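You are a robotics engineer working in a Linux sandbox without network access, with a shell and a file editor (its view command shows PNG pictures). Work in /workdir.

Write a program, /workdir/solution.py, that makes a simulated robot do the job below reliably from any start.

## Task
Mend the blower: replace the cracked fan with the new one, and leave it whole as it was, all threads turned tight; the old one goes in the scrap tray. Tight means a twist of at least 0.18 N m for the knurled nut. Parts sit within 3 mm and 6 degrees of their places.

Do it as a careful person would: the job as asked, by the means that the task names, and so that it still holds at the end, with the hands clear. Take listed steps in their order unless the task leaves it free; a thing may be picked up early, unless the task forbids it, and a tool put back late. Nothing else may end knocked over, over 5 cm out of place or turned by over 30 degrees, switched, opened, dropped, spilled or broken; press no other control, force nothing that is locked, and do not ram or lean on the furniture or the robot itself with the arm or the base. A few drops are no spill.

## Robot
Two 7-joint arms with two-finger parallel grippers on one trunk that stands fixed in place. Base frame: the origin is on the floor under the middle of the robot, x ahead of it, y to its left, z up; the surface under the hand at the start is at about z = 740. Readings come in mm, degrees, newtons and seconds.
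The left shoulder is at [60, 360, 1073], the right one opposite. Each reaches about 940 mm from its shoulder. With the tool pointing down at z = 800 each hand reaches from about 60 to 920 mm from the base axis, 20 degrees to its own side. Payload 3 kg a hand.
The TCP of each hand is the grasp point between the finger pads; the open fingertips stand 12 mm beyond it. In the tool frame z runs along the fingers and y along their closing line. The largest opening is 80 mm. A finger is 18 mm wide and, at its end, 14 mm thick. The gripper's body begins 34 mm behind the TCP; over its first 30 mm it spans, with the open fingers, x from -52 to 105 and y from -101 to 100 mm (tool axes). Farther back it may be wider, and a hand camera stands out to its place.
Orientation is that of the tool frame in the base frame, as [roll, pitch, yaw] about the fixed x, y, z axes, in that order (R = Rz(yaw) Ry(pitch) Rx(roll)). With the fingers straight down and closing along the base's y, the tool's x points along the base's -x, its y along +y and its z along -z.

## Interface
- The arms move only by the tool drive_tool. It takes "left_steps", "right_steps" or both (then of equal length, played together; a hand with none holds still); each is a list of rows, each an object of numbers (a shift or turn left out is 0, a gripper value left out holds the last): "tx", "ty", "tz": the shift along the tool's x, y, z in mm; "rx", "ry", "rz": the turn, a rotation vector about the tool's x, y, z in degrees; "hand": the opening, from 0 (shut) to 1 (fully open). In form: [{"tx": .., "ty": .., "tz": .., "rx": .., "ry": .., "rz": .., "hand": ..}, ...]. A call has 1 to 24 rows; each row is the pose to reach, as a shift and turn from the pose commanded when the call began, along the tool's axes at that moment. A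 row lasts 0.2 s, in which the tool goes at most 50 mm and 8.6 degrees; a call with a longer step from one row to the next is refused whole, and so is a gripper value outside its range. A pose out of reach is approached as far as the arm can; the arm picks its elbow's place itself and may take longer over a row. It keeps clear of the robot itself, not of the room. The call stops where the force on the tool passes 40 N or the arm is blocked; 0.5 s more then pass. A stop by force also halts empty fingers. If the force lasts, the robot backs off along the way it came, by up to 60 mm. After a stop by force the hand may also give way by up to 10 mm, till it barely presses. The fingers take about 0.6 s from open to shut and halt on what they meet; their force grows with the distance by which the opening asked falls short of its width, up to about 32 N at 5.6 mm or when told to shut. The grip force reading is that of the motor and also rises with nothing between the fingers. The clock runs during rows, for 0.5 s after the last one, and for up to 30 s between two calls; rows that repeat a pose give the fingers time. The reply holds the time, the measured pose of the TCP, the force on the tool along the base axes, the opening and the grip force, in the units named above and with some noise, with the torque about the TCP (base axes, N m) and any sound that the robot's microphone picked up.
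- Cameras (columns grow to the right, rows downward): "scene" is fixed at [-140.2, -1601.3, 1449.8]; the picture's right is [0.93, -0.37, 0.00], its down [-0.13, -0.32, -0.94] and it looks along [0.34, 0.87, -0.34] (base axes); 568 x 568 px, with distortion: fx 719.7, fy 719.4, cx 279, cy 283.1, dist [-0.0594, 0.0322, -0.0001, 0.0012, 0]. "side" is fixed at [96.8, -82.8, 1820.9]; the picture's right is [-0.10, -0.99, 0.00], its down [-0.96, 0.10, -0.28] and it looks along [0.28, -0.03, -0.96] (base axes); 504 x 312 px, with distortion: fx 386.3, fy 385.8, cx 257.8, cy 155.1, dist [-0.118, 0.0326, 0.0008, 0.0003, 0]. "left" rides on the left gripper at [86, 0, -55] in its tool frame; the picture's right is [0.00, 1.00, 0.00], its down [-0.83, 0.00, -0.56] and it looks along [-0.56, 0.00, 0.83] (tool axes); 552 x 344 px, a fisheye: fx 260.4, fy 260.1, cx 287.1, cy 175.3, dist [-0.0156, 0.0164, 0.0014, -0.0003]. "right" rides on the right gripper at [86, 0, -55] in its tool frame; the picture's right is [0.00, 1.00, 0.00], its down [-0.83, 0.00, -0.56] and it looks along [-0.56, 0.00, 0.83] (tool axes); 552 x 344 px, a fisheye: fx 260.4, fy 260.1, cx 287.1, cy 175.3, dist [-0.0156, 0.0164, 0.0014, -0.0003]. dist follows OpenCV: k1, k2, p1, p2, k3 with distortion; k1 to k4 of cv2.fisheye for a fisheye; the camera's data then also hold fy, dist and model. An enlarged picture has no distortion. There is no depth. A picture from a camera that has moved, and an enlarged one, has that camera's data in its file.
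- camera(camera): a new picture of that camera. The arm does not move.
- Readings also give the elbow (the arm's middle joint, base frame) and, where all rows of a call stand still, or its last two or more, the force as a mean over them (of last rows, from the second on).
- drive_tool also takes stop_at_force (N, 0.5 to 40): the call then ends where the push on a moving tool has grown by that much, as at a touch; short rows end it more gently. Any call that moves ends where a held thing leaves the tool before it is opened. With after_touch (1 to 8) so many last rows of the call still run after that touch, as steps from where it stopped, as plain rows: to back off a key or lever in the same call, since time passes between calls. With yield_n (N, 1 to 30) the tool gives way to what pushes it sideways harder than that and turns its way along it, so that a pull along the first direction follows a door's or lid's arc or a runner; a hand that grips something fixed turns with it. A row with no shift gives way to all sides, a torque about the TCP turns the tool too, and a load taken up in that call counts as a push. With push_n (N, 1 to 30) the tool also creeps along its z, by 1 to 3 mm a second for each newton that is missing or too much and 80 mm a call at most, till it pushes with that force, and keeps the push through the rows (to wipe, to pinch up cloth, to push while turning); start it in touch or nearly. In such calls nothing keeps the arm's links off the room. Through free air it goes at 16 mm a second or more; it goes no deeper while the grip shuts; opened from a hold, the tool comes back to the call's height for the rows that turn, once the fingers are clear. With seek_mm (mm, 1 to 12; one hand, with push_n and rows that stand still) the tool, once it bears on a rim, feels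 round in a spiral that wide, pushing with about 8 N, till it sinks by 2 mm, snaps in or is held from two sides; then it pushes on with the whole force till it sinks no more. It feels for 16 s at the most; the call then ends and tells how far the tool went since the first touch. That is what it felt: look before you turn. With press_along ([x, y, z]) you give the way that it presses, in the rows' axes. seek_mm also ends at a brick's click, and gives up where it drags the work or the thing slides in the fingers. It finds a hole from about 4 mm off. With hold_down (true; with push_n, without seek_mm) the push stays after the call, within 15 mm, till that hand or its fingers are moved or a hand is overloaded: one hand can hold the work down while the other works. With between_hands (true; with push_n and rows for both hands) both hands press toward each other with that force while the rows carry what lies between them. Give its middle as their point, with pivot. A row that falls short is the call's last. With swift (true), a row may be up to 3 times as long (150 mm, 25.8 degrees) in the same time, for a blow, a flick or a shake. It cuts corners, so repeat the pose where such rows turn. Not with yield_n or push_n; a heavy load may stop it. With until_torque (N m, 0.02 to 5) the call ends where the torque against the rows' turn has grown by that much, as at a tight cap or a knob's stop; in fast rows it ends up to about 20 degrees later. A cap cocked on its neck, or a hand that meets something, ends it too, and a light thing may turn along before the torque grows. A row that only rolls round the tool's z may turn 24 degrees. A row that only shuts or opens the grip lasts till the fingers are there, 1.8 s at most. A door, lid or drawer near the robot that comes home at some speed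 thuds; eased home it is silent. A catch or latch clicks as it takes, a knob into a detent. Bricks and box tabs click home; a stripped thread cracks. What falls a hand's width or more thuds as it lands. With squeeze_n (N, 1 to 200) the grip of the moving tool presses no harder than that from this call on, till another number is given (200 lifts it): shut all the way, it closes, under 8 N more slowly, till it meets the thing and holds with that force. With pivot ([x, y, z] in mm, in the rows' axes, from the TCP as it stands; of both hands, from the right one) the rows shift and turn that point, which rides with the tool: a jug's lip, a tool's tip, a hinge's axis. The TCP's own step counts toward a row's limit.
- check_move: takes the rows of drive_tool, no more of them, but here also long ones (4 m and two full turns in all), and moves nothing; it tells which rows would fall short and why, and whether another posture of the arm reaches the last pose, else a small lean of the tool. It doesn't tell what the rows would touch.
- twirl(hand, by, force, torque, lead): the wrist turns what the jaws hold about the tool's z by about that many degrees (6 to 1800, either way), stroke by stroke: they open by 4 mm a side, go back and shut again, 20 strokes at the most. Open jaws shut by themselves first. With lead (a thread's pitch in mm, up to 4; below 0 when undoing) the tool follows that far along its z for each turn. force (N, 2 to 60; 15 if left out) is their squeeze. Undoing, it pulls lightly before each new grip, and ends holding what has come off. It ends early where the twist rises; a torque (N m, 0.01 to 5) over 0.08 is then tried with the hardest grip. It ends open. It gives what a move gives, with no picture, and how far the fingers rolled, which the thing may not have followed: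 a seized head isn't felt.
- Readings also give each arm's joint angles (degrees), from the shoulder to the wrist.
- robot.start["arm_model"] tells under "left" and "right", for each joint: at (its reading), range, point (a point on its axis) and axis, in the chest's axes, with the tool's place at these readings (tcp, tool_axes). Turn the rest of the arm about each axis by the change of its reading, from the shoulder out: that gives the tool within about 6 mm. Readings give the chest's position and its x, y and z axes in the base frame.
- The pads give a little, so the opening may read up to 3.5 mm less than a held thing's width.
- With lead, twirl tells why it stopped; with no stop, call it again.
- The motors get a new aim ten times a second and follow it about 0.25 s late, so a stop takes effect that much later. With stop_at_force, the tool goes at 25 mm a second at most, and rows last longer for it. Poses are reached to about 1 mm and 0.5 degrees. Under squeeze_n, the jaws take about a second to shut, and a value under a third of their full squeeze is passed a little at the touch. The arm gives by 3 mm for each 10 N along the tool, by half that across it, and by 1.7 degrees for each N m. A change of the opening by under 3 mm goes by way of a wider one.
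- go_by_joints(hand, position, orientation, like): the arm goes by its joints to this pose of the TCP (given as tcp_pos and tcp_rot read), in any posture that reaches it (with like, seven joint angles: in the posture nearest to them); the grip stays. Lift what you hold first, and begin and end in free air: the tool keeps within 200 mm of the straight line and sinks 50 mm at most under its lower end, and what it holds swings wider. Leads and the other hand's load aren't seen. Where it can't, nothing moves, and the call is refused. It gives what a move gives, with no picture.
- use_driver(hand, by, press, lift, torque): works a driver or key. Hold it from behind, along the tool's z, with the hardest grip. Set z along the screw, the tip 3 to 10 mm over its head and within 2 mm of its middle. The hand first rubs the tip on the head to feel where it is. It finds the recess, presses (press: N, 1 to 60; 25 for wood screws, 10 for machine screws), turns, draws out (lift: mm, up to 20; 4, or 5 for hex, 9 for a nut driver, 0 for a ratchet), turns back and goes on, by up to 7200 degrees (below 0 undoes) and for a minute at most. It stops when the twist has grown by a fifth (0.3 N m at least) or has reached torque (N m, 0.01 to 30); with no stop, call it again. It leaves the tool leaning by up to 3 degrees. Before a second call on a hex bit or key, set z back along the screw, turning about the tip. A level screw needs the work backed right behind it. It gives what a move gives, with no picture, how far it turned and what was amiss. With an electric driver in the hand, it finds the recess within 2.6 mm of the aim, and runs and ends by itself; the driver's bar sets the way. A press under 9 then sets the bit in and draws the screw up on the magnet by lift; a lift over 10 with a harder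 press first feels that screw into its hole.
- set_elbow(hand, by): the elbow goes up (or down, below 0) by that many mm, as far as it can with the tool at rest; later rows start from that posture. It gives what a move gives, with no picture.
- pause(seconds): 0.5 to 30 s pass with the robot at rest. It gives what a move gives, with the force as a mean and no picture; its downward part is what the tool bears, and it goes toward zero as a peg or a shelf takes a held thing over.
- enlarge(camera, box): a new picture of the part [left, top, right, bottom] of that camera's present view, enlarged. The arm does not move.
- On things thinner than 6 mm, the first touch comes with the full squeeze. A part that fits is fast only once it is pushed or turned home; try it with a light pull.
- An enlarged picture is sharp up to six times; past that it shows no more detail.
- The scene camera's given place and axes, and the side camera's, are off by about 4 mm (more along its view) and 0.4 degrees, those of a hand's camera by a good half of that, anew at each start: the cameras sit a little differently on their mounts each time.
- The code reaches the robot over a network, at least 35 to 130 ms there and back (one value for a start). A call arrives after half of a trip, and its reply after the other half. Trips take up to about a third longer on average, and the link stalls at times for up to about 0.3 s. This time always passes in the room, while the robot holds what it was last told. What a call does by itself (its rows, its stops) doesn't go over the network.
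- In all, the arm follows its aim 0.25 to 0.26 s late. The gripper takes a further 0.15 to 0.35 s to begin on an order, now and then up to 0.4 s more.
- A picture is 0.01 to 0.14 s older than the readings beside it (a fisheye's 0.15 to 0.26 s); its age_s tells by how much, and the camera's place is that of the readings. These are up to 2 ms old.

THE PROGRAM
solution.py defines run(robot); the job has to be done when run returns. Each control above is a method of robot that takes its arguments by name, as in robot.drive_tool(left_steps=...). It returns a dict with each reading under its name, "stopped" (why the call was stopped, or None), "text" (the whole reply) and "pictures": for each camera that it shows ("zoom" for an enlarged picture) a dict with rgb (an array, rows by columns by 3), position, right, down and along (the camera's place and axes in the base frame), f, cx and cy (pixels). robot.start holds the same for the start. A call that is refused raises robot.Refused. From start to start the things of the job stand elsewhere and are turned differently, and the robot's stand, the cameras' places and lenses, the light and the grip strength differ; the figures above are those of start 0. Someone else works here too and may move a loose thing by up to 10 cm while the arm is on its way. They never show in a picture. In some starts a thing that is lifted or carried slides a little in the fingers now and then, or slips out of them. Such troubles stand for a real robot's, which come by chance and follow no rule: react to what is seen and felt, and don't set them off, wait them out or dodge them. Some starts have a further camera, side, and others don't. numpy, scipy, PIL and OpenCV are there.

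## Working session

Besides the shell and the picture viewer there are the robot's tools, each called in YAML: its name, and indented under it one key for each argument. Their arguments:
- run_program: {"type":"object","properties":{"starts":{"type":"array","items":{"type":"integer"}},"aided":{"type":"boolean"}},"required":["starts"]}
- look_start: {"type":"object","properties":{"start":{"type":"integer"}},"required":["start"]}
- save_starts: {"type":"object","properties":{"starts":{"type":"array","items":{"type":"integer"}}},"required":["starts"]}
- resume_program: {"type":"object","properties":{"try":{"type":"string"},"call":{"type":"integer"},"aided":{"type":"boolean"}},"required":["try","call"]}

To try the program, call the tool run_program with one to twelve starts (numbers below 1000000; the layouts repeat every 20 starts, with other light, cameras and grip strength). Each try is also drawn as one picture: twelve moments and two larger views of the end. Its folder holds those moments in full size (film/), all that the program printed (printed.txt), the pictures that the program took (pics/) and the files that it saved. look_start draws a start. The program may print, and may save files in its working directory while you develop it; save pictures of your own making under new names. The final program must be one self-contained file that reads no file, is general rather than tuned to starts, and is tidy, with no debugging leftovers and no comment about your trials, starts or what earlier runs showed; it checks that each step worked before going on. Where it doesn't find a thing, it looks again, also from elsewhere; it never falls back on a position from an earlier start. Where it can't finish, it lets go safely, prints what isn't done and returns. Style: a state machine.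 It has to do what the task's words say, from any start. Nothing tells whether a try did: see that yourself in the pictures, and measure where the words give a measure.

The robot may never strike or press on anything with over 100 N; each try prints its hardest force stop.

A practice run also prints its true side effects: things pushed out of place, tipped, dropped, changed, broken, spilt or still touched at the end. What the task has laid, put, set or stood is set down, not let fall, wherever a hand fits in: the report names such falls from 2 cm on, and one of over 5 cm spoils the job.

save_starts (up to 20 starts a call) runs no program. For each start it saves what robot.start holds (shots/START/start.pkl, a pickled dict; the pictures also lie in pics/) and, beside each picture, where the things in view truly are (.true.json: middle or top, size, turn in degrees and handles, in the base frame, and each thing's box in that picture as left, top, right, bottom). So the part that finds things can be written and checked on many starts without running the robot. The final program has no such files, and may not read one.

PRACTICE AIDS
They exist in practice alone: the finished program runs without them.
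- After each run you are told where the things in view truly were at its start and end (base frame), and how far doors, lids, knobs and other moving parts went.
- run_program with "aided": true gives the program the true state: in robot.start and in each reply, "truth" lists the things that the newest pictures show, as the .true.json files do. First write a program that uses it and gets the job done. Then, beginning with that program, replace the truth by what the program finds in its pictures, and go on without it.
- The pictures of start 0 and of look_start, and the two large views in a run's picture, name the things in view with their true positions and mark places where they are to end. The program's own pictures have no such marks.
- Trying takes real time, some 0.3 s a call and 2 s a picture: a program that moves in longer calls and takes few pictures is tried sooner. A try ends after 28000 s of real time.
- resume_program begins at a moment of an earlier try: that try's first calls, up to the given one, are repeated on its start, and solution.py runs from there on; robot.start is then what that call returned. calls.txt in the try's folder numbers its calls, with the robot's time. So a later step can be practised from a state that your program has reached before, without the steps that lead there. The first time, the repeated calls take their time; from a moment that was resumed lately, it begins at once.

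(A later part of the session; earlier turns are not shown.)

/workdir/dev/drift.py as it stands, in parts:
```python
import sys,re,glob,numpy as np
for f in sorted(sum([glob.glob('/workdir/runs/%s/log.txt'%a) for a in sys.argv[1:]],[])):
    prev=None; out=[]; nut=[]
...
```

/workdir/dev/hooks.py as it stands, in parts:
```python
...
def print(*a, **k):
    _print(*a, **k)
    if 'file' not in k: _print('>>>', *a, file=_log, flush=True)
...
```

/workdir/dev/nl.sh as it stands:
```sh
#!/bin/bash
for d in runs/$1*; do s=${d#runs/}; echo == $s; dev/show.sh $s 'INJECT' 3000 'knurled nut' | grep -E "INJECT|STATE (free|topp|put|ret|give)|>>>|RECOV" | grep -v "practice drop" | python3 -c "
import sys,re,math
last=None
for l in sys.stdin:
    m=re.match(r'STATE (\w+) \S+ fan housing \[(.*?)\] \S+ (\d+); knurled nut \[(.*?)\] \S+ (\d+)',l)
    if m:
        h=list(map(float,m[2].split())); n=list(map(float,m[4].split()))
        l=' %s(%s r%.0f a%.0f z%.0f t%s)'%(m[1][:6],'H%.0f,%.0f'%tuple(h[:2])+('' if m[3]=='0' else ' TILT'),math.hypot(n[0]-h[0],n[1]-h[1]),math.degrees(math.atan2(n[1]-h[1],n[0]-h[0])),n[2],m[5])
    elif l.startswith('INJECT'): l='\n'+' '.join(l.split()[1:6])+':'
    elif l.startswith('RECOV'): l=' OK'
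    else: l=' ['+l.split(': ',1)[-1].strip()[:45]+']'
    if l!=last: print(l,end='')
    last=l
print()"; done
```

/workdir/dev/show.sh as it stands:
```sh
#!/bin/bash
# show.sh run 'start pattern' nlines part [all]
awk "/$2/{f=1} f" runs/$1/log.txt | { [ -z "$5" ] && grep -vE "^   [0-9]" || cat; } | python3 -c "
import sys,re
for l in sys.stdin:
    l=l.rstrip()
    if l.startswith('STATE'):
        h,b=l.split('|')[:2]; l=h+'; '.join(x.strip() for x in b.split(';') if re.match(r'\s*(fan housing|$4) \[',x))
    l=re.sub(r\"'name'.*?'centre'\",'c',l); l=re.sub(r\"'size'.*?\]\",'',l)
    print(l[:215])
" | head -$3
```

run_program:
  starts: [201,202,203,204,205,206,207,208,209,210,211,212]
  aided: true

```text
start 201: the program ran to its end; ended at 1193 s after 755 calls; force stops 0; side effects: none; picture: runs/047_start201/film.png
truly, at the start (base frame, mm): fan housing middle [445.0, 58.0, 796.0], turned -61.0 degrees; fan middle [509.0, 409.0, 758.0], turned 29.0 degrees; knurled nut middle [445.0, 58.0, 839.0], turned -61.0 degrees; fan guard middle [445.0, 58.0, 858.0], turned -61.0 degrees; cracked fan middle [442.0, 54.0, 814.0], turned -61.0 degrees; scrap top [466.0, -334.0, 744.0], turned -119.0 degrees; leaflet middle [797.0, -60.0, 873.0], turned -96.0 degrees; scrap tray middle [466.0, -334.0, 755.0], turned -119.0 degrees
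truly, at the end (base frame, mm): fan housing middle [437.0, 56.0, 796.0], turned -56.0 degrees; fan middle [442.0, 59.0, 814.0], turned 95.0 degrees; knurled nut middle [437.0, 56.0, 839.0], turned -146.0 degrees; fan guard middle [437.0, 56.0, 858.0], turned -54.0 degrees; cracked fan middle [468.0, -338.0, 762.0], turned -57.0 degrees; scrap top [466.0, -334.0, 744.0], turned -119.0 degrees; scrap tray middle [466.0, -334.0, 755.0], turned -119.0 degrees
Could not lay the nut aside: practice drop.
Could not bring the nut to the shaft: practice drop.
The nut is upside down; turning it over.
Could not bring the nut to the shaft: practice drop.
The nut is upside down; turning it over.
The blower is mended.

start 202: the program ran to its end; ended at 1030 s after 651 calls; force stops 0; side effects: none; picture: runs/047_start202/film.png
truly, at the start (base frame, mm): fan housing middle [433.0, 16.0, 796.0], turned -44.0 degrees; fan middle [531.0, 382.0, 758.0], turned 10.0 degrees; knurled nut middle [433.0, 16.0, 839.0], turned -44.0 degrees; fan guard middle [433.0, 16.0, 858.0], turned -44.0 degrees; cracked fan middle [432.0, 11.0, 814.0], turned -44.0 degrees; scrap top [456.0, -294.0, 744.0], turned -90.0 degrees; leaflet middle [733.0, 23.0, 873.0], turned -83.0 degrees; scrap tray middle [456.0, -294.0, 755.0], turned -90.0 degrees
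truly, at the end (base frame, mm): fan housing middle [435.0, 21.0, 796.0], turned -43.0 degrees; fan middle [431.0, 24.0, 814.0], turned -156.0 degrees; knurled nut middle [435.0, 21.0, 839.0], turned 166.0 degrees; fan guard middle [435.0, 21.0, 858.0], turned -45.0 degrees; cracked fan middle [457.0, -299.0, 762.0], turned -45.0 degrees; scrap top [456.0, -294.0, 744.0], turned -90.0 degrees; scrap tray middle [456.0, -294.0, 755.0], turned -90.0 degrees
Could not lay the nut aside: practice drop.
Could not bring the nut to the shaft: practice drop.
The nut is upside down; turning it over.
Could not bring the nut to the shaft: practice drop.
The blower is mended.

start 203: the program ran to its end; ended at 687 s after 491 calls; force stops 0; side effects: none; picture: runs/047_start203/film.png
truly, at the start (base frame, mm): fan housing middle [635.0, -44.0, 796.0], turned -66.0 degrees; fan middle [691.0, 288.0, 758.0], turned 170.0 degrees; knurled nut middle [635.0, -44.0, 839.0], turned -66.0 degrees; fan guard middle [635.0, -44.0, 858.0], turned -66.0 degrees; cracked fan middle [632.0, -48.0, 814.0], turned -66.0 degrees; scrap top [503.0, -381.0, 744.0], turned -93.0 degrees; scrap tray middle [503.0, -381.0, 755.0], turned -93.0 degrees
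truly, at the end (base frame, mm): fan housing middle [635.0, -45.0, 796.0], turned -64.0 degrees; fan middle [633.0, -50.0, 814.0], turned -50.0 degrees; knurled nut middle [806.0, 13.0, 754.0], turned 175.0 degrees; fan guard middle [500.0, 164.0, 754.0], turned -66.0 degrees; cracked fan middle [500.0, -383.0, 762.0], turned -67.0 degrees; scrap top [503.0, -381.0, 744.0], turned -93.0 degrees; scrap tray middle [503.0, -381.0, 755.0], turned -93.0 degrees
Could not lay the nut aside: practice drop.
Could not bring the nut to the shaft: practice drop.
Could not bring the nut to the shaft: the left hand fell short of its aim.
Could not bring the nut to the shaft: the left hand fell short of its aim.
Could not bring the nut to the shaft: the left hand fell short of its aim.
Could not bring the nut to the shaft: the left hand fell short of its aim.
Could not bring the nut to the shaft: the left hand fell short of its aim.
Could not bring the nut to the shaft: the left hand fell short of its aim.
Could not bring the nut to the shaft: the left hand fell short of its aim.
Not done: bring the nut to the shaft; start the nut on its thread; run the nut down; tighten the nut; pick up the guard; bring the guard to the housing; press the guard on.

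start 204: the program ran to its end; ended at 587 s after 424 calls; force stops 0; side effects: none; picture: runs/047_start204/film.png
truly, at the start (base frame, mm): fan housing middle [520.0, 113.0, 796.0], turned -67.0 degrees; fan middle [438.0, 379.0, 758.0], turned -21.0 degrees; knurled nut middle [520.0, 113.0, 839.0], turned -67.0 degrees; fan guard middle [520.0, 113.0, 858.0], turned -67.0 degrees; cracked fan middle [516.0, 109.0, 814.0], turned -67.0 degrees; scrap top [443.0, -267.0, 744.0], turned -105.0 degrees; scrap tray middle [443.0, -267.0, 755.0], turned -105.0 degrees; leaflet middle [790.0, -59.0, 873.0], turned -89.0 degrees
truly, at the end (base frame, mm): fan housing middle [566.0, 148.0, 796.0], turned -67.0 degrees; fan middle [562.0, 145.0, 814.0], turned -73.0 degrees; knurled nut middle [447.0, 41.0, 747.0], turned 56.0 degrees; fan guard middle [676.0, 364.0, 754.0], turned -67.0 degrees; cracked fan middle [445.0, -260.0, 762.0], turned 135.0 degrees; scrap top [443.0, -267.0, 744.0], turned -105.0 degrees; scrap tray middle [443.0, -267.0, 755.0], turned -105.0 degrees
Could not lay the nut aside: practice drop.
Could not bring the nut to the shaft: practice drop.
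Could not bring the nut to the shaft: the right hand fell short of its aim.
Could not bring the nut to the shaft: the right hand fell short of its aim.
Could not bring the nut to the shaft: the right hand fell short of its aim.
Could not bring the nut to the shaft: the right hand fell short of its aim.
Could not bring the nut to the shaft: the right hand fell short of its aim.
Could not bring the nut to the shaft: the right hand fell short of its aim.
Could not bring the nut to the shaft: the right hand fell short of its aim.
Could not bring the nut to the shaft: the right hand fell short of its aim.
Could not bring the nut to the shaft: the right hand fell short of its aim.
Could not clear up: the right hand fell short of its aim.
Not done: bring the nut to the shaft; start the nut on its thread; run the nut down; tighten the nut; pick up the guard; bring the guard to the housing; press the guard on.

start 205: the program ran to its end; ended at 914 s after 578 calls; force stops 0; side effects: none; picture: runs/047_start205/film.png
truly, at the start (base frame, mm): fan housing middle [443.0, -81.0, 796.0], turned -141.0 degrees; fan middle [606.0, 186.0, 758.0], turned -96.0 degrees; knurled nut middle [443.0, -81.0, 839.0], turned -141.0 degrees; fan guard middle [443.0, -81.0, 858.0], turned -141.0 degrees; cracked fan middle [439.0, -79.0, 814.0], turned -141.0 degrees; scrap top [478.0, -397.0, 744.0], turned -123.0 degrees; scrap tray middle [478.0, -397.0, 755.0], turned -123.0 degrees; leaflet middle [769.0, -158.0, 873.0], turned -91.0 degrees
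truly, at the end (base frame, mm): fan housing middle [441.0, -83.0, 796.0], turned -142.0 degrees; fan middle [444.0, -79.0, 814.0], turned 117.0 degrees; knurled nut middle [441.0, -83.0, 839.0], turned -159.0 degrees; fan guard middle [441.0, -83.0, 858.0], turned -140.0 degrees; cracked fan middle [482.0, -408.0, 762.0], turned -149.0 degrees; scrap top [485.0, -412.0, 744.0], turned -127.0 degrees; scrap tray middle [485.0, -412.0, 755.0], turned -127.0 degrees
Could not lay the nut aside: practice drop.
Could not bring the nut to the shaft: practice drop.
The nut is upside down; turning it over.
Could not bring the nut to the shaft: practice drop.
The blower is mended.

start 206: the program ran to its end; ended at 648 s after 418 calls; force stops 1, the hardest at 40 N; side effects: none; picture: runs/047_start206/film.png
truly, at the start (base frame, mm): fan housing middle [441.0, -133.0, 796.0], turned -93.0 degrees; fan middle [453.0, 201.0, 758.0], turned -10.0 degrees; knurled nut middle [441.0, -133.0, 839.0], turned -93.0 degrees; fan guard middle [441.0, -133.0, 858.0], turned -93.0 degrees; cracked fan middle [436.0, -135.0, 814.0], turned -93.0 degrees; scrap top [437.0, -418.0, 744.0], turned -75.0 degrees; scrap tray middle [437.0, -418.0, 755.0], turned -75.0 degrees; leaflet middle [776.0, -195.0, 873.0], turned -100.0 degrees
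truly, at the end (base frame, mm): fan housing middle [442.0, -132.0, 796.0], turned -92.0 degrees; fan middle [439.0, -136.0, 814.0], turned -67.0 degrees; knurled nut middle [442.0, -132.0, 839.0], turned 130.0 degrees; fan guard middle [442.0, -132.0, 858.0], turned -91.0 degrees; cracked fan middle [435.0, -420.0, 762.0], turned -92.0 degrees; scrap top [437.0, -418.0, 744.0], turned -75.0 degrees; scrap tray middle [437.0, -418.0, 755.0], turned -75.0 degrees
Could not lay the nut aside: practice drop.
Could not bring the nut to the shaft: practice drop.
The blower is mended.

start 207: the program ran to its end; ended at 717 s after 476 calls; force stops 0; side effects: none; picture: runs/047_start207/film.png
truly, at the start (base frame, mm): fan housing middle [519.0, -190.0, 796.0], turned -73.0 degrees; fan middle [491.0, 80.0, 758.0], turned 165.0 degrees; knurled nut middle [519.0, -190.0, 839.0], turned -73.0 degrees; fan guard middle [519.0, -190.0, 858.0], turned -73.0 degrees; cracked fan middle [515.0, -194.0, 814.0], turned -73.0 degrees; scrap top [534.0, -455.0, 744.0], turned -93.0 degrees; leaflet middle [827.0, -235.0, 873.0], turned -81.0 degrees; scrap tray middle [534.0, -455.0, 755.0], turned -93.0 degrees
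truly, at the end (base frame, mm): fan housing middle [517.0, -182.0, 796.0], turned -69.0 degrees; fan middle [515.0, -177.0, 814.0], turned 169.0 degrees; knurled nut middle [517.0, -182.0, 839.0], turned 159.0 degrees; fan guard middle [517.0, -182.0, 858.0], turned -69.0 degrees; cracked fan middle [528.0, -456.0, 762.0], turned -67.0 degrees; scrap top [534.0, -455.0, 744.0], turned -93.0 degrees; scrap tray middle [534.0, -455.0, 755.0], turned -93.0 degrees
Could not lay the nut aside: practice drop.
Could not bring the nut to the shaft: practice drop.
The blower is mended.

start 208: the program ran to its end; ended at 958 s after 672 calls; force stops 0; side effects: none; picture: runs/047_start208/film.png
truly, at the start (base frame, mm): fan housing middle [544.0, 31.0, 796.0], turned -93.0 degrees; fan middle [685.0, 448.0, 758.0], turned -124.0 degrees; knurled nut middle [544.0, 31.0, 839.0], turned -93.0 degrees; fan guard middle [544.0, 31.0, 858.0], turned -93.0 degrees; cracked fan middle [539.0, 29.0, 814.0], turned -93.0 degrees; scrap top [621.0, -260.0, 744.0], turned -82.0 degrees; scrap tray middle [621.0, -260.0, 755.0], turned -82.0 degrees; leaflet middle [893.0, 55.0, 873.0], turned -86.0 degrees
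truly, at the end (base frame, mm): fan housing middle [546.0, 29.0, 796.0], turned -95.0 degrees; fan middle [545.0, 34.0, 814.0], turned 162.0 degrees; knurled nut middle [546.0, 29.0, 839.0], turned -64.0 degrees; fan guard middle [546.0, 29.0, 858.0], turned -95.0 degrees; cracked fan middle [621.0, -262.0, 762.0], turned -1.0 degrees; scrap top [621.0, -260.0, 744.0], turned -82.0 degrees; scrap tray middle [621.0, -260.0, 755.0], turned -82.0 degrees
Could not lay the nut aside: practice drop.
Could not lay the cracked fan in the scrap tray: the cracked fan has left the fingers.
Could not lay the cracked fan in the scrap tray: the right hand was stopped: stopped in row 1 (right hand): the held thing left the tool; the commanded pose is now the measured one.
Could not bring the nut to the shaft: practice drop.
The blower is mended.

start 209: the program ran to its end; ended at 400 s after 305 calls; force stops 10, the hardest at 49 N; side effects: none; picture: runs/047_start209/film.png
truly, at the start (base frame, mm): fan housing middle [411.0, -46.0, 796.0], turned -107.0 degrees; fan middle [461.0, 323.0, 758.0], turned -152.0 degrees; knurled nut middle [411.0, -46.0, 839.0], turned -107.0 degrees; fan guard middle [411.0, -46.0, 858.0], turned -107.0 degrees; cracked fan middle [406.0, -47.0, 814.0], turned -107.0 degrees; scrap top [398.0, -344.0, 744.0], turned -66.0 degrees; scrap tray middle [398.0, -344.0, 755.0], turned -66.0 degrees; leaflet middle [715.0, -1.0, 873.0], turned -99.0 degrees
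truly, at the end (base frame, mm): fan housing middle [412.0, -45.0, 796.0], turned -105.0 degrees; fan middle [461.0, 323.0, 758.0], turned -152.0 degrees; knurled nut middle [452.0, -90.0, 753.0], turned -57.0 degrees; fan guard middle [610.0, 509.0, 754.0], turned -107.0 degrees; cracked fan middle [407.0, -46.0, 814.0], turned -105.0 degrees; scrap top [398.0, -344.0, 744.0], turned -66.0 degrees; scrap tray middle [398.0, -344.0, 755.0], turned -66.0 degrees
nd was stopped: stopped in row 4 (right hand): the force on the tool passed its limit at 40 N (the readings are from after the stop); the commanded pose is now the measured one.
Could not lay the nut aside: the right hand was stopped: stopped in row 4 (right hand): the force on the tool passed its limit at 47 N (the readings are from after the stop); the commanded pose is now the measured one.
Could not lay the nut aside: the right hand was stopped: stopped in row 4 (right hand): the force on the tool passed its limit at 40 N (the readings are from after the stop); the commanded pose is now the measured one.
Could not lay the nut aside: the right hand was stopped: stopped in row 4 (right hand): the force on the tool passed its limit at 47 N (the readings are from after the stop); the commanded pose is now the measured one.
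Could not lay the nut aside: the right hand was stopped: stopped in row 4 (right hand): the force on the tool passed its limit at 48 N (the readings are from after the stop); the commanded pose is now the measured one.
Could not lay the nut aside: the right hand was stopped: stopped in row 4 (right hand): the force on the tool passed its limit at 40 N (the readings are from after the stop); the commanded pose is now the measured one.
Could not lay the nut aside: the right hand was stopped: stopped in row 4 (right hand): the force on the tool passed its limit at 49 N (the readings are from after the stop); the commanded pose is now the measured one.
Could not lay the nut aside: the right hand was stopped: stopped in row 4 (right hand): the force on the tool passed its limit at 46 N (the readings are from after the stop); the commanded pose is now the measured one.
Could not lay the nut aside: the right hand was stopped: stopped in row 4 (right hand): the force on the tool passed its limit at 40 N (the readings are from after the stop); the commanded pose is now the measured one.
Could not lay the nut aside: the right hand was stopped: stopped in row 4 (right hand): the force on the tool passed its limit at 46 N (the readings are from after the stop); the commanded pose is now the measured one.
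Not done: lay the nut aside; take the cracked fan out; lay the cracked fan in the scrap tray; pick up the new fan; bring the new fan to the shaft; slide the new fan home; pick up the nut; bring the nut to the shaft; start the nut on its thread; run the nut down; tighten the nut; pick up the guard; bring the guard to the housing; press the guard on.

start 210: the program ran to its end; ended at 1181 s after 717 calls; force stops 0; side effects: none; picture: runs/047_start210/film.png
truly, at the start (base frame, mm): fan housing middle [412.0, -124.0, 796.0], turned -87.0 degrees; fan middle [521.0, 149.0, 758.0], turned 88.0 degrees; knurled nut middle [412.0, -124.0, 839.0], turned -87.0 degrees; fan guard middle [412.0, -124.0, 858.0], turned -87.0 degrees; cracked fan middle [408.0, -126.0, 814.0], turned -87.0 degrees; scrap top [410.0, -491.0, 744.0], turned -114.0 degrees; scrap tray middle [410.0, -491.0, 755.0], turned -114.0 degrees; leaflet middle [724.0, -255.0, 873.0], turned -103.0 degrees
truly, at the end (base frame, mm): fan housing middle [409.0, -126.0, 796.0], turned -82.0 degrees; fan middle [405.0, -129.0, 814.0], turned -77.0 degrees; knurled nut middle [409.0, -126.0, 839.0], turned 3.0 degrees; fan guard middle [409.0, -126.0, 858.0], turned -83.0 degrees; cracked fan middle [403.0, -495.0, 762.0], turned -86.0 degrees; scrap top [410.0, -491.0, 744.0], turned -114.0 degrees; scrap tray middle [410.0, -491.0, 755.0], turned -114.0 degrees
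Could not lay the nut aside: practice drop.
Could not lay the nut aside: the right hand fell short of its aim.
Could not lay the nut aside: the right hand fell short of its aim.
Could not bring the nut to the shaft: practice drop.
The nut is upside down; turning it over.
Could not bring the nut to the shaft: practice drop.
Could not bring the nut to the shaft: the nut has left the fingers.
The nut is upside down; turning it over.
The blower is mended.

start 211: the program ran to its end; ended at 691 s after 445 calls; force stops 0; side effects: none; picture: runs/047_start211/film.png
truly, at the start (base frame, mm): fan housing middle [441.0, -37.0, 796.0], turned -93.0 degrees; fan middle [417.0, 242.0, 758.0], turned 14.0 degrees; knurled nut middle [441.0, -37.0, 839.0], turned -93.0 degrees; fan guard middle [441.0, -37.0, 858.0], turned -93.0 degrees; cracked fan middle [436.0, -40.0, 814.0], turned -93.0 degrees; scrap top [408.0, -332.0, 744.0], turned -94.0 degrees; leaflet middle [731.0, -66.0, 873.0], turned -99.0 degrees; scrap tray middle [408.0, -332.0, 755.0], turned -94.0 degrees
truly, at the end (base frame, mm): fan housing middle [443.0, -37.0, 796.0], turned -93.0 degrees; fan middle [447.0, -40.0, 814.0], turned 29.0 degrees; knurled nut middle [443.0, -37.0, 839.0], turned -69.0 degrees; fan guard middle [443.0, -37.0, 858.0], turned -91.0 degrees; cracked fan middle [401.0, -336.0, 762.0], turned -92.0 degrees; scrap top [408.0, -332.0, 744.0], turned -94.0 degrees; scrap tray middle [408.0, -332.0, 755.0], turned -94.0 degrees
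Could not lay the nut aside: practice drop.
Could not lay the nut aside: the fingers shut to 0 mm, which is not the nut.
Could not bring the nut to the shaft: practice drop.
The blower is mended.

start 212: the program ran to its end; ended at 968 s after 622 calls; force stops 0; side effects: none; picture: runs/047_start212/film.png
truly, at the start (base frame, mm): fan housing middle [448.0, -40.0, 796.0], turned -90.0 degrees; fan middle [602.0, 271.0, 758.0], turned -109.0 degrees; knurled nut middle [448.0, -40.0, 839.0], turned -90.0 degrees; fan guard middle [448.0, -40.0, 858.0], turned -90.0 degrees; cracked fan middle [443.0, -42.0, 814.0], turned -90.0 degrees; scrap top [412.0, -332.0, 744.0], turned -92.0 degrees; scrap tray middle [412.0, -332.0, 755.0], turned -92.0 degrees; leaflet middle [706.0, -97.0, 873.0], turned -95.0 degrees
truly, at the end (base frame, mm): fan housing middle [448.0, -41.0, 796.0], turned -87.0 degrees; fan middle [443.0, -40.0, 814.0], turned -128.0 degrees; knurled nut middle [448.0, -41.0, 839.0], turned 57.0 degrees; fan guard middle [448.0, -41.0, 858.0], turned -87.0 degrees; cracked fan middle [410.0, -343.0, 762.0], turned -88.0 degrees; scrap top [412.0, -332.0, 744.0], turned -92.0 degrees; scrap tray middle [412.0, -332.0, 755.0], turned -92.0 degrees
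Could not lay the nut aside: practice drop.
Could not bring the nut to the shaft: practice drop.
The nut is upside down; turning it over.
Could not bring the nut to the shaft: practice drop.
The blower is mended.
```

```bash
cd /workdir; cat > dev/lg.sh <<'E'
#!/bin/bash
# lg.sh run from to : log lines between two clock times
python3 - "$@" <<'P'
import sys,re
run,a,b=sys.argv[1],float(sys.argv[2]),float(sys.argv[3]); t=0
for l in open('/workdir/runs/%s/log.txt'%run):
    l=l.rstrip()
    m=re.match(r'   ([0-9.]+) ',l) or re.match(r'STATE \w+ ([0-9.]+)',l)
    if m: t=float(m[1])
    if a<=t<=b:
        if l.startswith('STATE'):
            h,bb=(l.split('|')+[''])[:2]; l=h+'; '.join(x.strip() for x in bb.split(';') if re.match(r'\s*(fan housing|%s) \['%(sys.argv[4] if len(sys.argv)>4 else 'knurled nut'),x))
        l=re.sub(r"\{'name'.*?'centre'",'c',l); l=re.sub(r"'size'.*?\]",'',l); l=re.sub(r' T -?[0-9.]+','',l); l=l.replace("'stop_at_force'",'saf').replace('the force on the tool','F')
        print(l[:200])
P
E
chmod +x dev/lg.sh; dev/nl.sh 047 2>/dev/null | cut -c1-900; grep -n "passed its limit" runs/047_start209/log.txt | head -2 | cut -c1-100;  grep -n "passed its limit" runs/047_start206/log.txt | head -2 | cut -c1-100; grep -B1 -m1 "fell short" runs/047_start204/log.txt | cut -c1-100;  grep -B1 -m1 "fell short" runs/047_start210/log.txt | cut -c1-100; grep -B1 -m1 "fell short" runs/047_start203/log.txt | cut -c1-100
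```

```text
== 047_start201

park_nut d 111 pace 18: free_n(H443,59 r56 a-67 z760 t180) free_n(H432,77 r124 a-63 z754 t180) put_st(H418,108 r158 a-63 z754 t180) return(H418,108 r249 a-77 z754 t180)
bring_nut d 95 pace 12: free_n(H440,58 r77 a-145 z845 t96) free_n(H427,75 r79 a-92 z844 t98) free_n(H408,62 r146 a22 z754 t180) put_st(H393,57 r162 a21 z754 t180) return(H393,57 r248 a-61 z754 t180) [>>> The nut is upside down; turning it over.]
bring_nut d 86 pace 18: free_n(H439,56 r74 a114 z760 t180) free_n(H451,37 r128 a118 z771 t145) put_st(H473,-9 r172 a115 z754 t180) return(H473,-9 r251 a77 z754 t180) [>>> The nut is upside down; turning it over.] [>>> The blower is mended.]
== 047_start202

park_nut d 70 pace 18: free_n(H433,18 r66 a-91 z760 t0) free_n(H447,36 r127 a-115 z754 t0) put_st(H459,67 r160 a-114 z754 t0) return(H459,67 r251 a-128 z754 t0)
bring_nut d 142 pace 25: free_n(H435,19 r127 a-140 z754 t180) put_st(H460,40 r160 a-140 z754 t180) return(H460,40 r521 a-92 z754 t180) [>>> The nut is upside down; turning it over.]
bring_nut d 47 pace 18: free_n(H435,20 r80 a40 z760 t0) free_n(H420,6 r121 a41 z759 t11) put_st(H377,-30 r179 a41 z754 t0) return(H377,-30 r262 a79 z754 t0) [>>> The blower is mended.]
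== 047_start203

park_nut d 151 pace 12: put_st(H634,-44 r154 a-86 z754 t0)
bring_nut d 90 pace 25: free_n(H634,-44 r72 a-67 z820 t16) topple(H612,-53 r205 a19 z775 t90) [the left hand fell short of its aim.] topple(H612,-53 r205 a19 z775 t90) [the left hand fell short of its aim.] free_n(H612,-53 r205 a19 z775 t90) topple(H597,-57 r220 a19 z775 t90) [the left hand fell short of its aim.] free_n(H597,-57 r220 a19 z775 t90) topple(H579,-63 r239 a19 z775 t90) [the left hand fell short of its aim.] topple(H579,-63 r239 a19 z775 t90) [the left hand fell short of its aim.] topple(H579,-63 r239 a19 z775 t90) [the left hand fell short of its aim.] topple(H579,-63 r239 a19 z775 t90) [the left hand fell short of its aim.] give_u(H579,-63 r239 a19 z775 t90) return(H579,-63 r239 a19 z775 t90) [bring the nut to the shaft; start the nut on ]
== 047_start204

park_nut d 77 pace 25: free_n(H521,114 r66 a-59 z825 t165) free_n(H503,107 r73 a-9 z822 t166) free_n(H513,86 r72 a116 z817 t161) put_st(H533,96 r154 a166 z754 t0) return(H533,96 r251 a-140 z754 t0)
bring_nut d 65 pace 18: free_n(H523,116 r73 a-125 z760 t180) free_n(H544,126 r128 a-139 z764 t160) [the right hand fell short of its aim.] give_u(H566,148 r160 a-138 z754 t180) return(H566,148 r160 a-138 z754 t180) [the right hand fell short of its aim.] [bring the nut to the shaft; start the nut on ]
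== 047_start205

park_nut d 56 pace 25: free_n(H442,-81 r91 a-69 z760 t180) free_n(H427,-64 r132 a-63 z771 t146) put_st(H403,-22 r183 a-62 z754 t180) return(H403,-22 r548 a-92 z754 t180)
bring_nut d 93 pace 18: put_st(H438,-82 r87 a-59 z866 t180) [>>> The nut is upside down; turning it over.]
bring_nut d 81 pace 18: free_n(H439,-82 r57 a105 z760 t0) free_n(H454,-99 r129 a119 z754 t0) put_st(H468,-126 r159 a118 z754 t0) return(H468,-126 r418 a85 z754 t0) [>>> The blower is mended.]
== 047_start206

park_nut d 84 pace 25:
bring_nut d 90 pace 12: free_n(H442,-132 r81 a-154 z760 t0) free_n(H466,-133 r132 a-166 z760 t11) put_st(H513,-121 r182 a-166 z754 t0) return(H513,-121 r489 a-92 z754 t0) [>>> The blower is mended.]
== 047_start207

park_nut d 81 pace 18: free_n(H518,-189 r76 a-116 z760 t180) free_n(H511,-167 r114 a-92 z763 t163) put_st(H514,-103 r176 a-91 z754 t180) return(H514,-103 r552 a-103 z754 t180)
bring_nut d 112 pace 25: free_n(H517,-185 r107 a-127 z779 t90) put_st(H537,-177 r157 a-144 z754 t0) return(H537,-177 r483 a-98 z754 t0) [>>> The blower is mended.]
== 047_start208

park_nut d 107 pace 18: free_n(H544,30 r72 a-46 z831 t168) free_n(H523,31 r72 a-44 z831 t168) free_n(H521,6 r72 a76 z829 t166) free_n(H543,6 r73 a161 z828 t166) free_n(H544,28 r136 a-92 z773 t90) topple(H546,70 r178 a-92 z773 t90) put_st(H546,70 r204 a-92 z754 t180) return(H546,70 r342 a-109 z754 t180) [the cracked fan has left the fingers.] [the right hand was stopped: stopped in row 1 ]
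bring_nut d 87 pace 18: free_n(H544,28 r72 a-119 z760 t0) free_n(H546,50 r125 a-107 z754 t0) put_st(H556,82 r159 a-107 z754 t0) return(H556,82 r253 a-119 z754 t0) [>>> The blower is mended.]
== 047_start209

park_nut d 102 pace 12: [the right hand was stopped: stopped in row 4 ] give_u(H412,-45 r60 a-48 z760 t180) [lay the nut aside; take the cracked fan out; ]
== 047_start210

park_nut d 159 pace 18: free_n(H412,-125 r138 a-136 z766 t157) put_st(H432,-125 r159 a-142 z754 t180) [the right hand fell short of its aim.] put_st(H432,-125 r594 a-89 z754 t180) return(H432,-125 r595 a-89 z754 t180)
bring_nut d 82 pace 12: free_n(H412,-123 r72 a-139 z760 t180) free_n(H410,-104 r120 a-105 z765 t160) put_st(H426,-49 r179 a-105 z754 t180) return(H426,-49 r251 a-87 z754 t180) [>>> The nut is upside down; turning it over.]
bring_nut d 132 pace 12: free_n(H409,-123 r120 a54 z760 t0) free_n(H411,-145 r147 a65 z754 t0) put_st(H402,-156 r161 a63 z754 t0) [the nut has left the fingers.] put_st(H402,-156 r166 a62 z754 t180) return(H402,-156 r249 a99 z754 t180) [>>> The nut is upside down; turning it over.] [>>> The blower is mended.]
== 047_start211

park_nut d 122 pace 18: free_n(H441,-37 r118 a-90 z754 t0) put_st(H443,3 r158 a-91 z754 t0) [the fingers shut to 0 mm, which is not the nu] put_st(H443,3 r198 a-72 z754 t0) return(H443,3 r528 a-91 z754 t0)
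bring_nut d 143 pace 12: free_n(H442,-36 r128 a-115 z769 t90) topple(H464,12 r181 a-115 z769 t90) put_st(H464,12 r193 a-119 z754 t0) return(H464,12 r538 a-94 z754 t0) [>>> The blower is mended.]
== 047_start212

park_nut d 110 pace 18: free_n(H449,-39 r70 a-98 z775 t90) put_st(H449,-19 r160 a-85 z754 t180) return(H449,-19 r506 a-91 z754 t180)
bring_nut d 82 pace 18: free_n(H448,-40 r77 a-110 z760 t180) free_n(H447,-20 r125 a-100 z754 t180) put_st(H453,13 r158 a-100 z754 t180) return(H453,13 r539 a-91 z754 t180) [>>> The nut is upside down; turning it over.]
bring_nut d 111 pace 18: free_n(H447,-40 r93 a86 z760 t0) free_n(H448,-63 r124 a87 z754 t0) put_st(H444,-96 r157 a86 z754 t0) return(H444,-96 r463 a85 z754 t0) [>>> The blower is mended.]
131:   187.9 r drive n4  [762.8, -126.1, 1017.8] [-179.9, 0.3, -179.9] F [0.6, -0.2, 2.4] T 0.0 w 79
132:>>> Could not lay the nut aside: the right hand was stopped: stopped in row 4 (right hand): the 
71:   97.8 r drive n1  [441.2, -132.0, 848.3] [179.9, 0.1, 111.0] F [-1.4, -0.1, 0.3] T -0.03 w 29.2
   570.0 r drive n8  [635.3, 204.8, 911.1] [179.9, 0.1, 131.4] F [-0.4, 0.7, -0.8] T -0.01 w 29.5 0.
>>> Could not bring the nut to the shaft: the right hand fell short of its aim.
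   264.0 r drive n19  [307.0, -282.4, 878.4] [179.8, 0.0, 179.8] F [1.5, -0.6, -0.2] T 0.02 w 28.0 3
>>> Could not lay the nut aside: the right hand fell short of its aim.
   384.7 l drive n23  [772.1, 44.6, 1066.4] [-179.9, 0.1, 105.1] F [0.2, 0.0, 0.1] T 0.01 w 80.2 0.1
>>> Could not bring the nut to the shaft: the left hand fell short of its aim.
```

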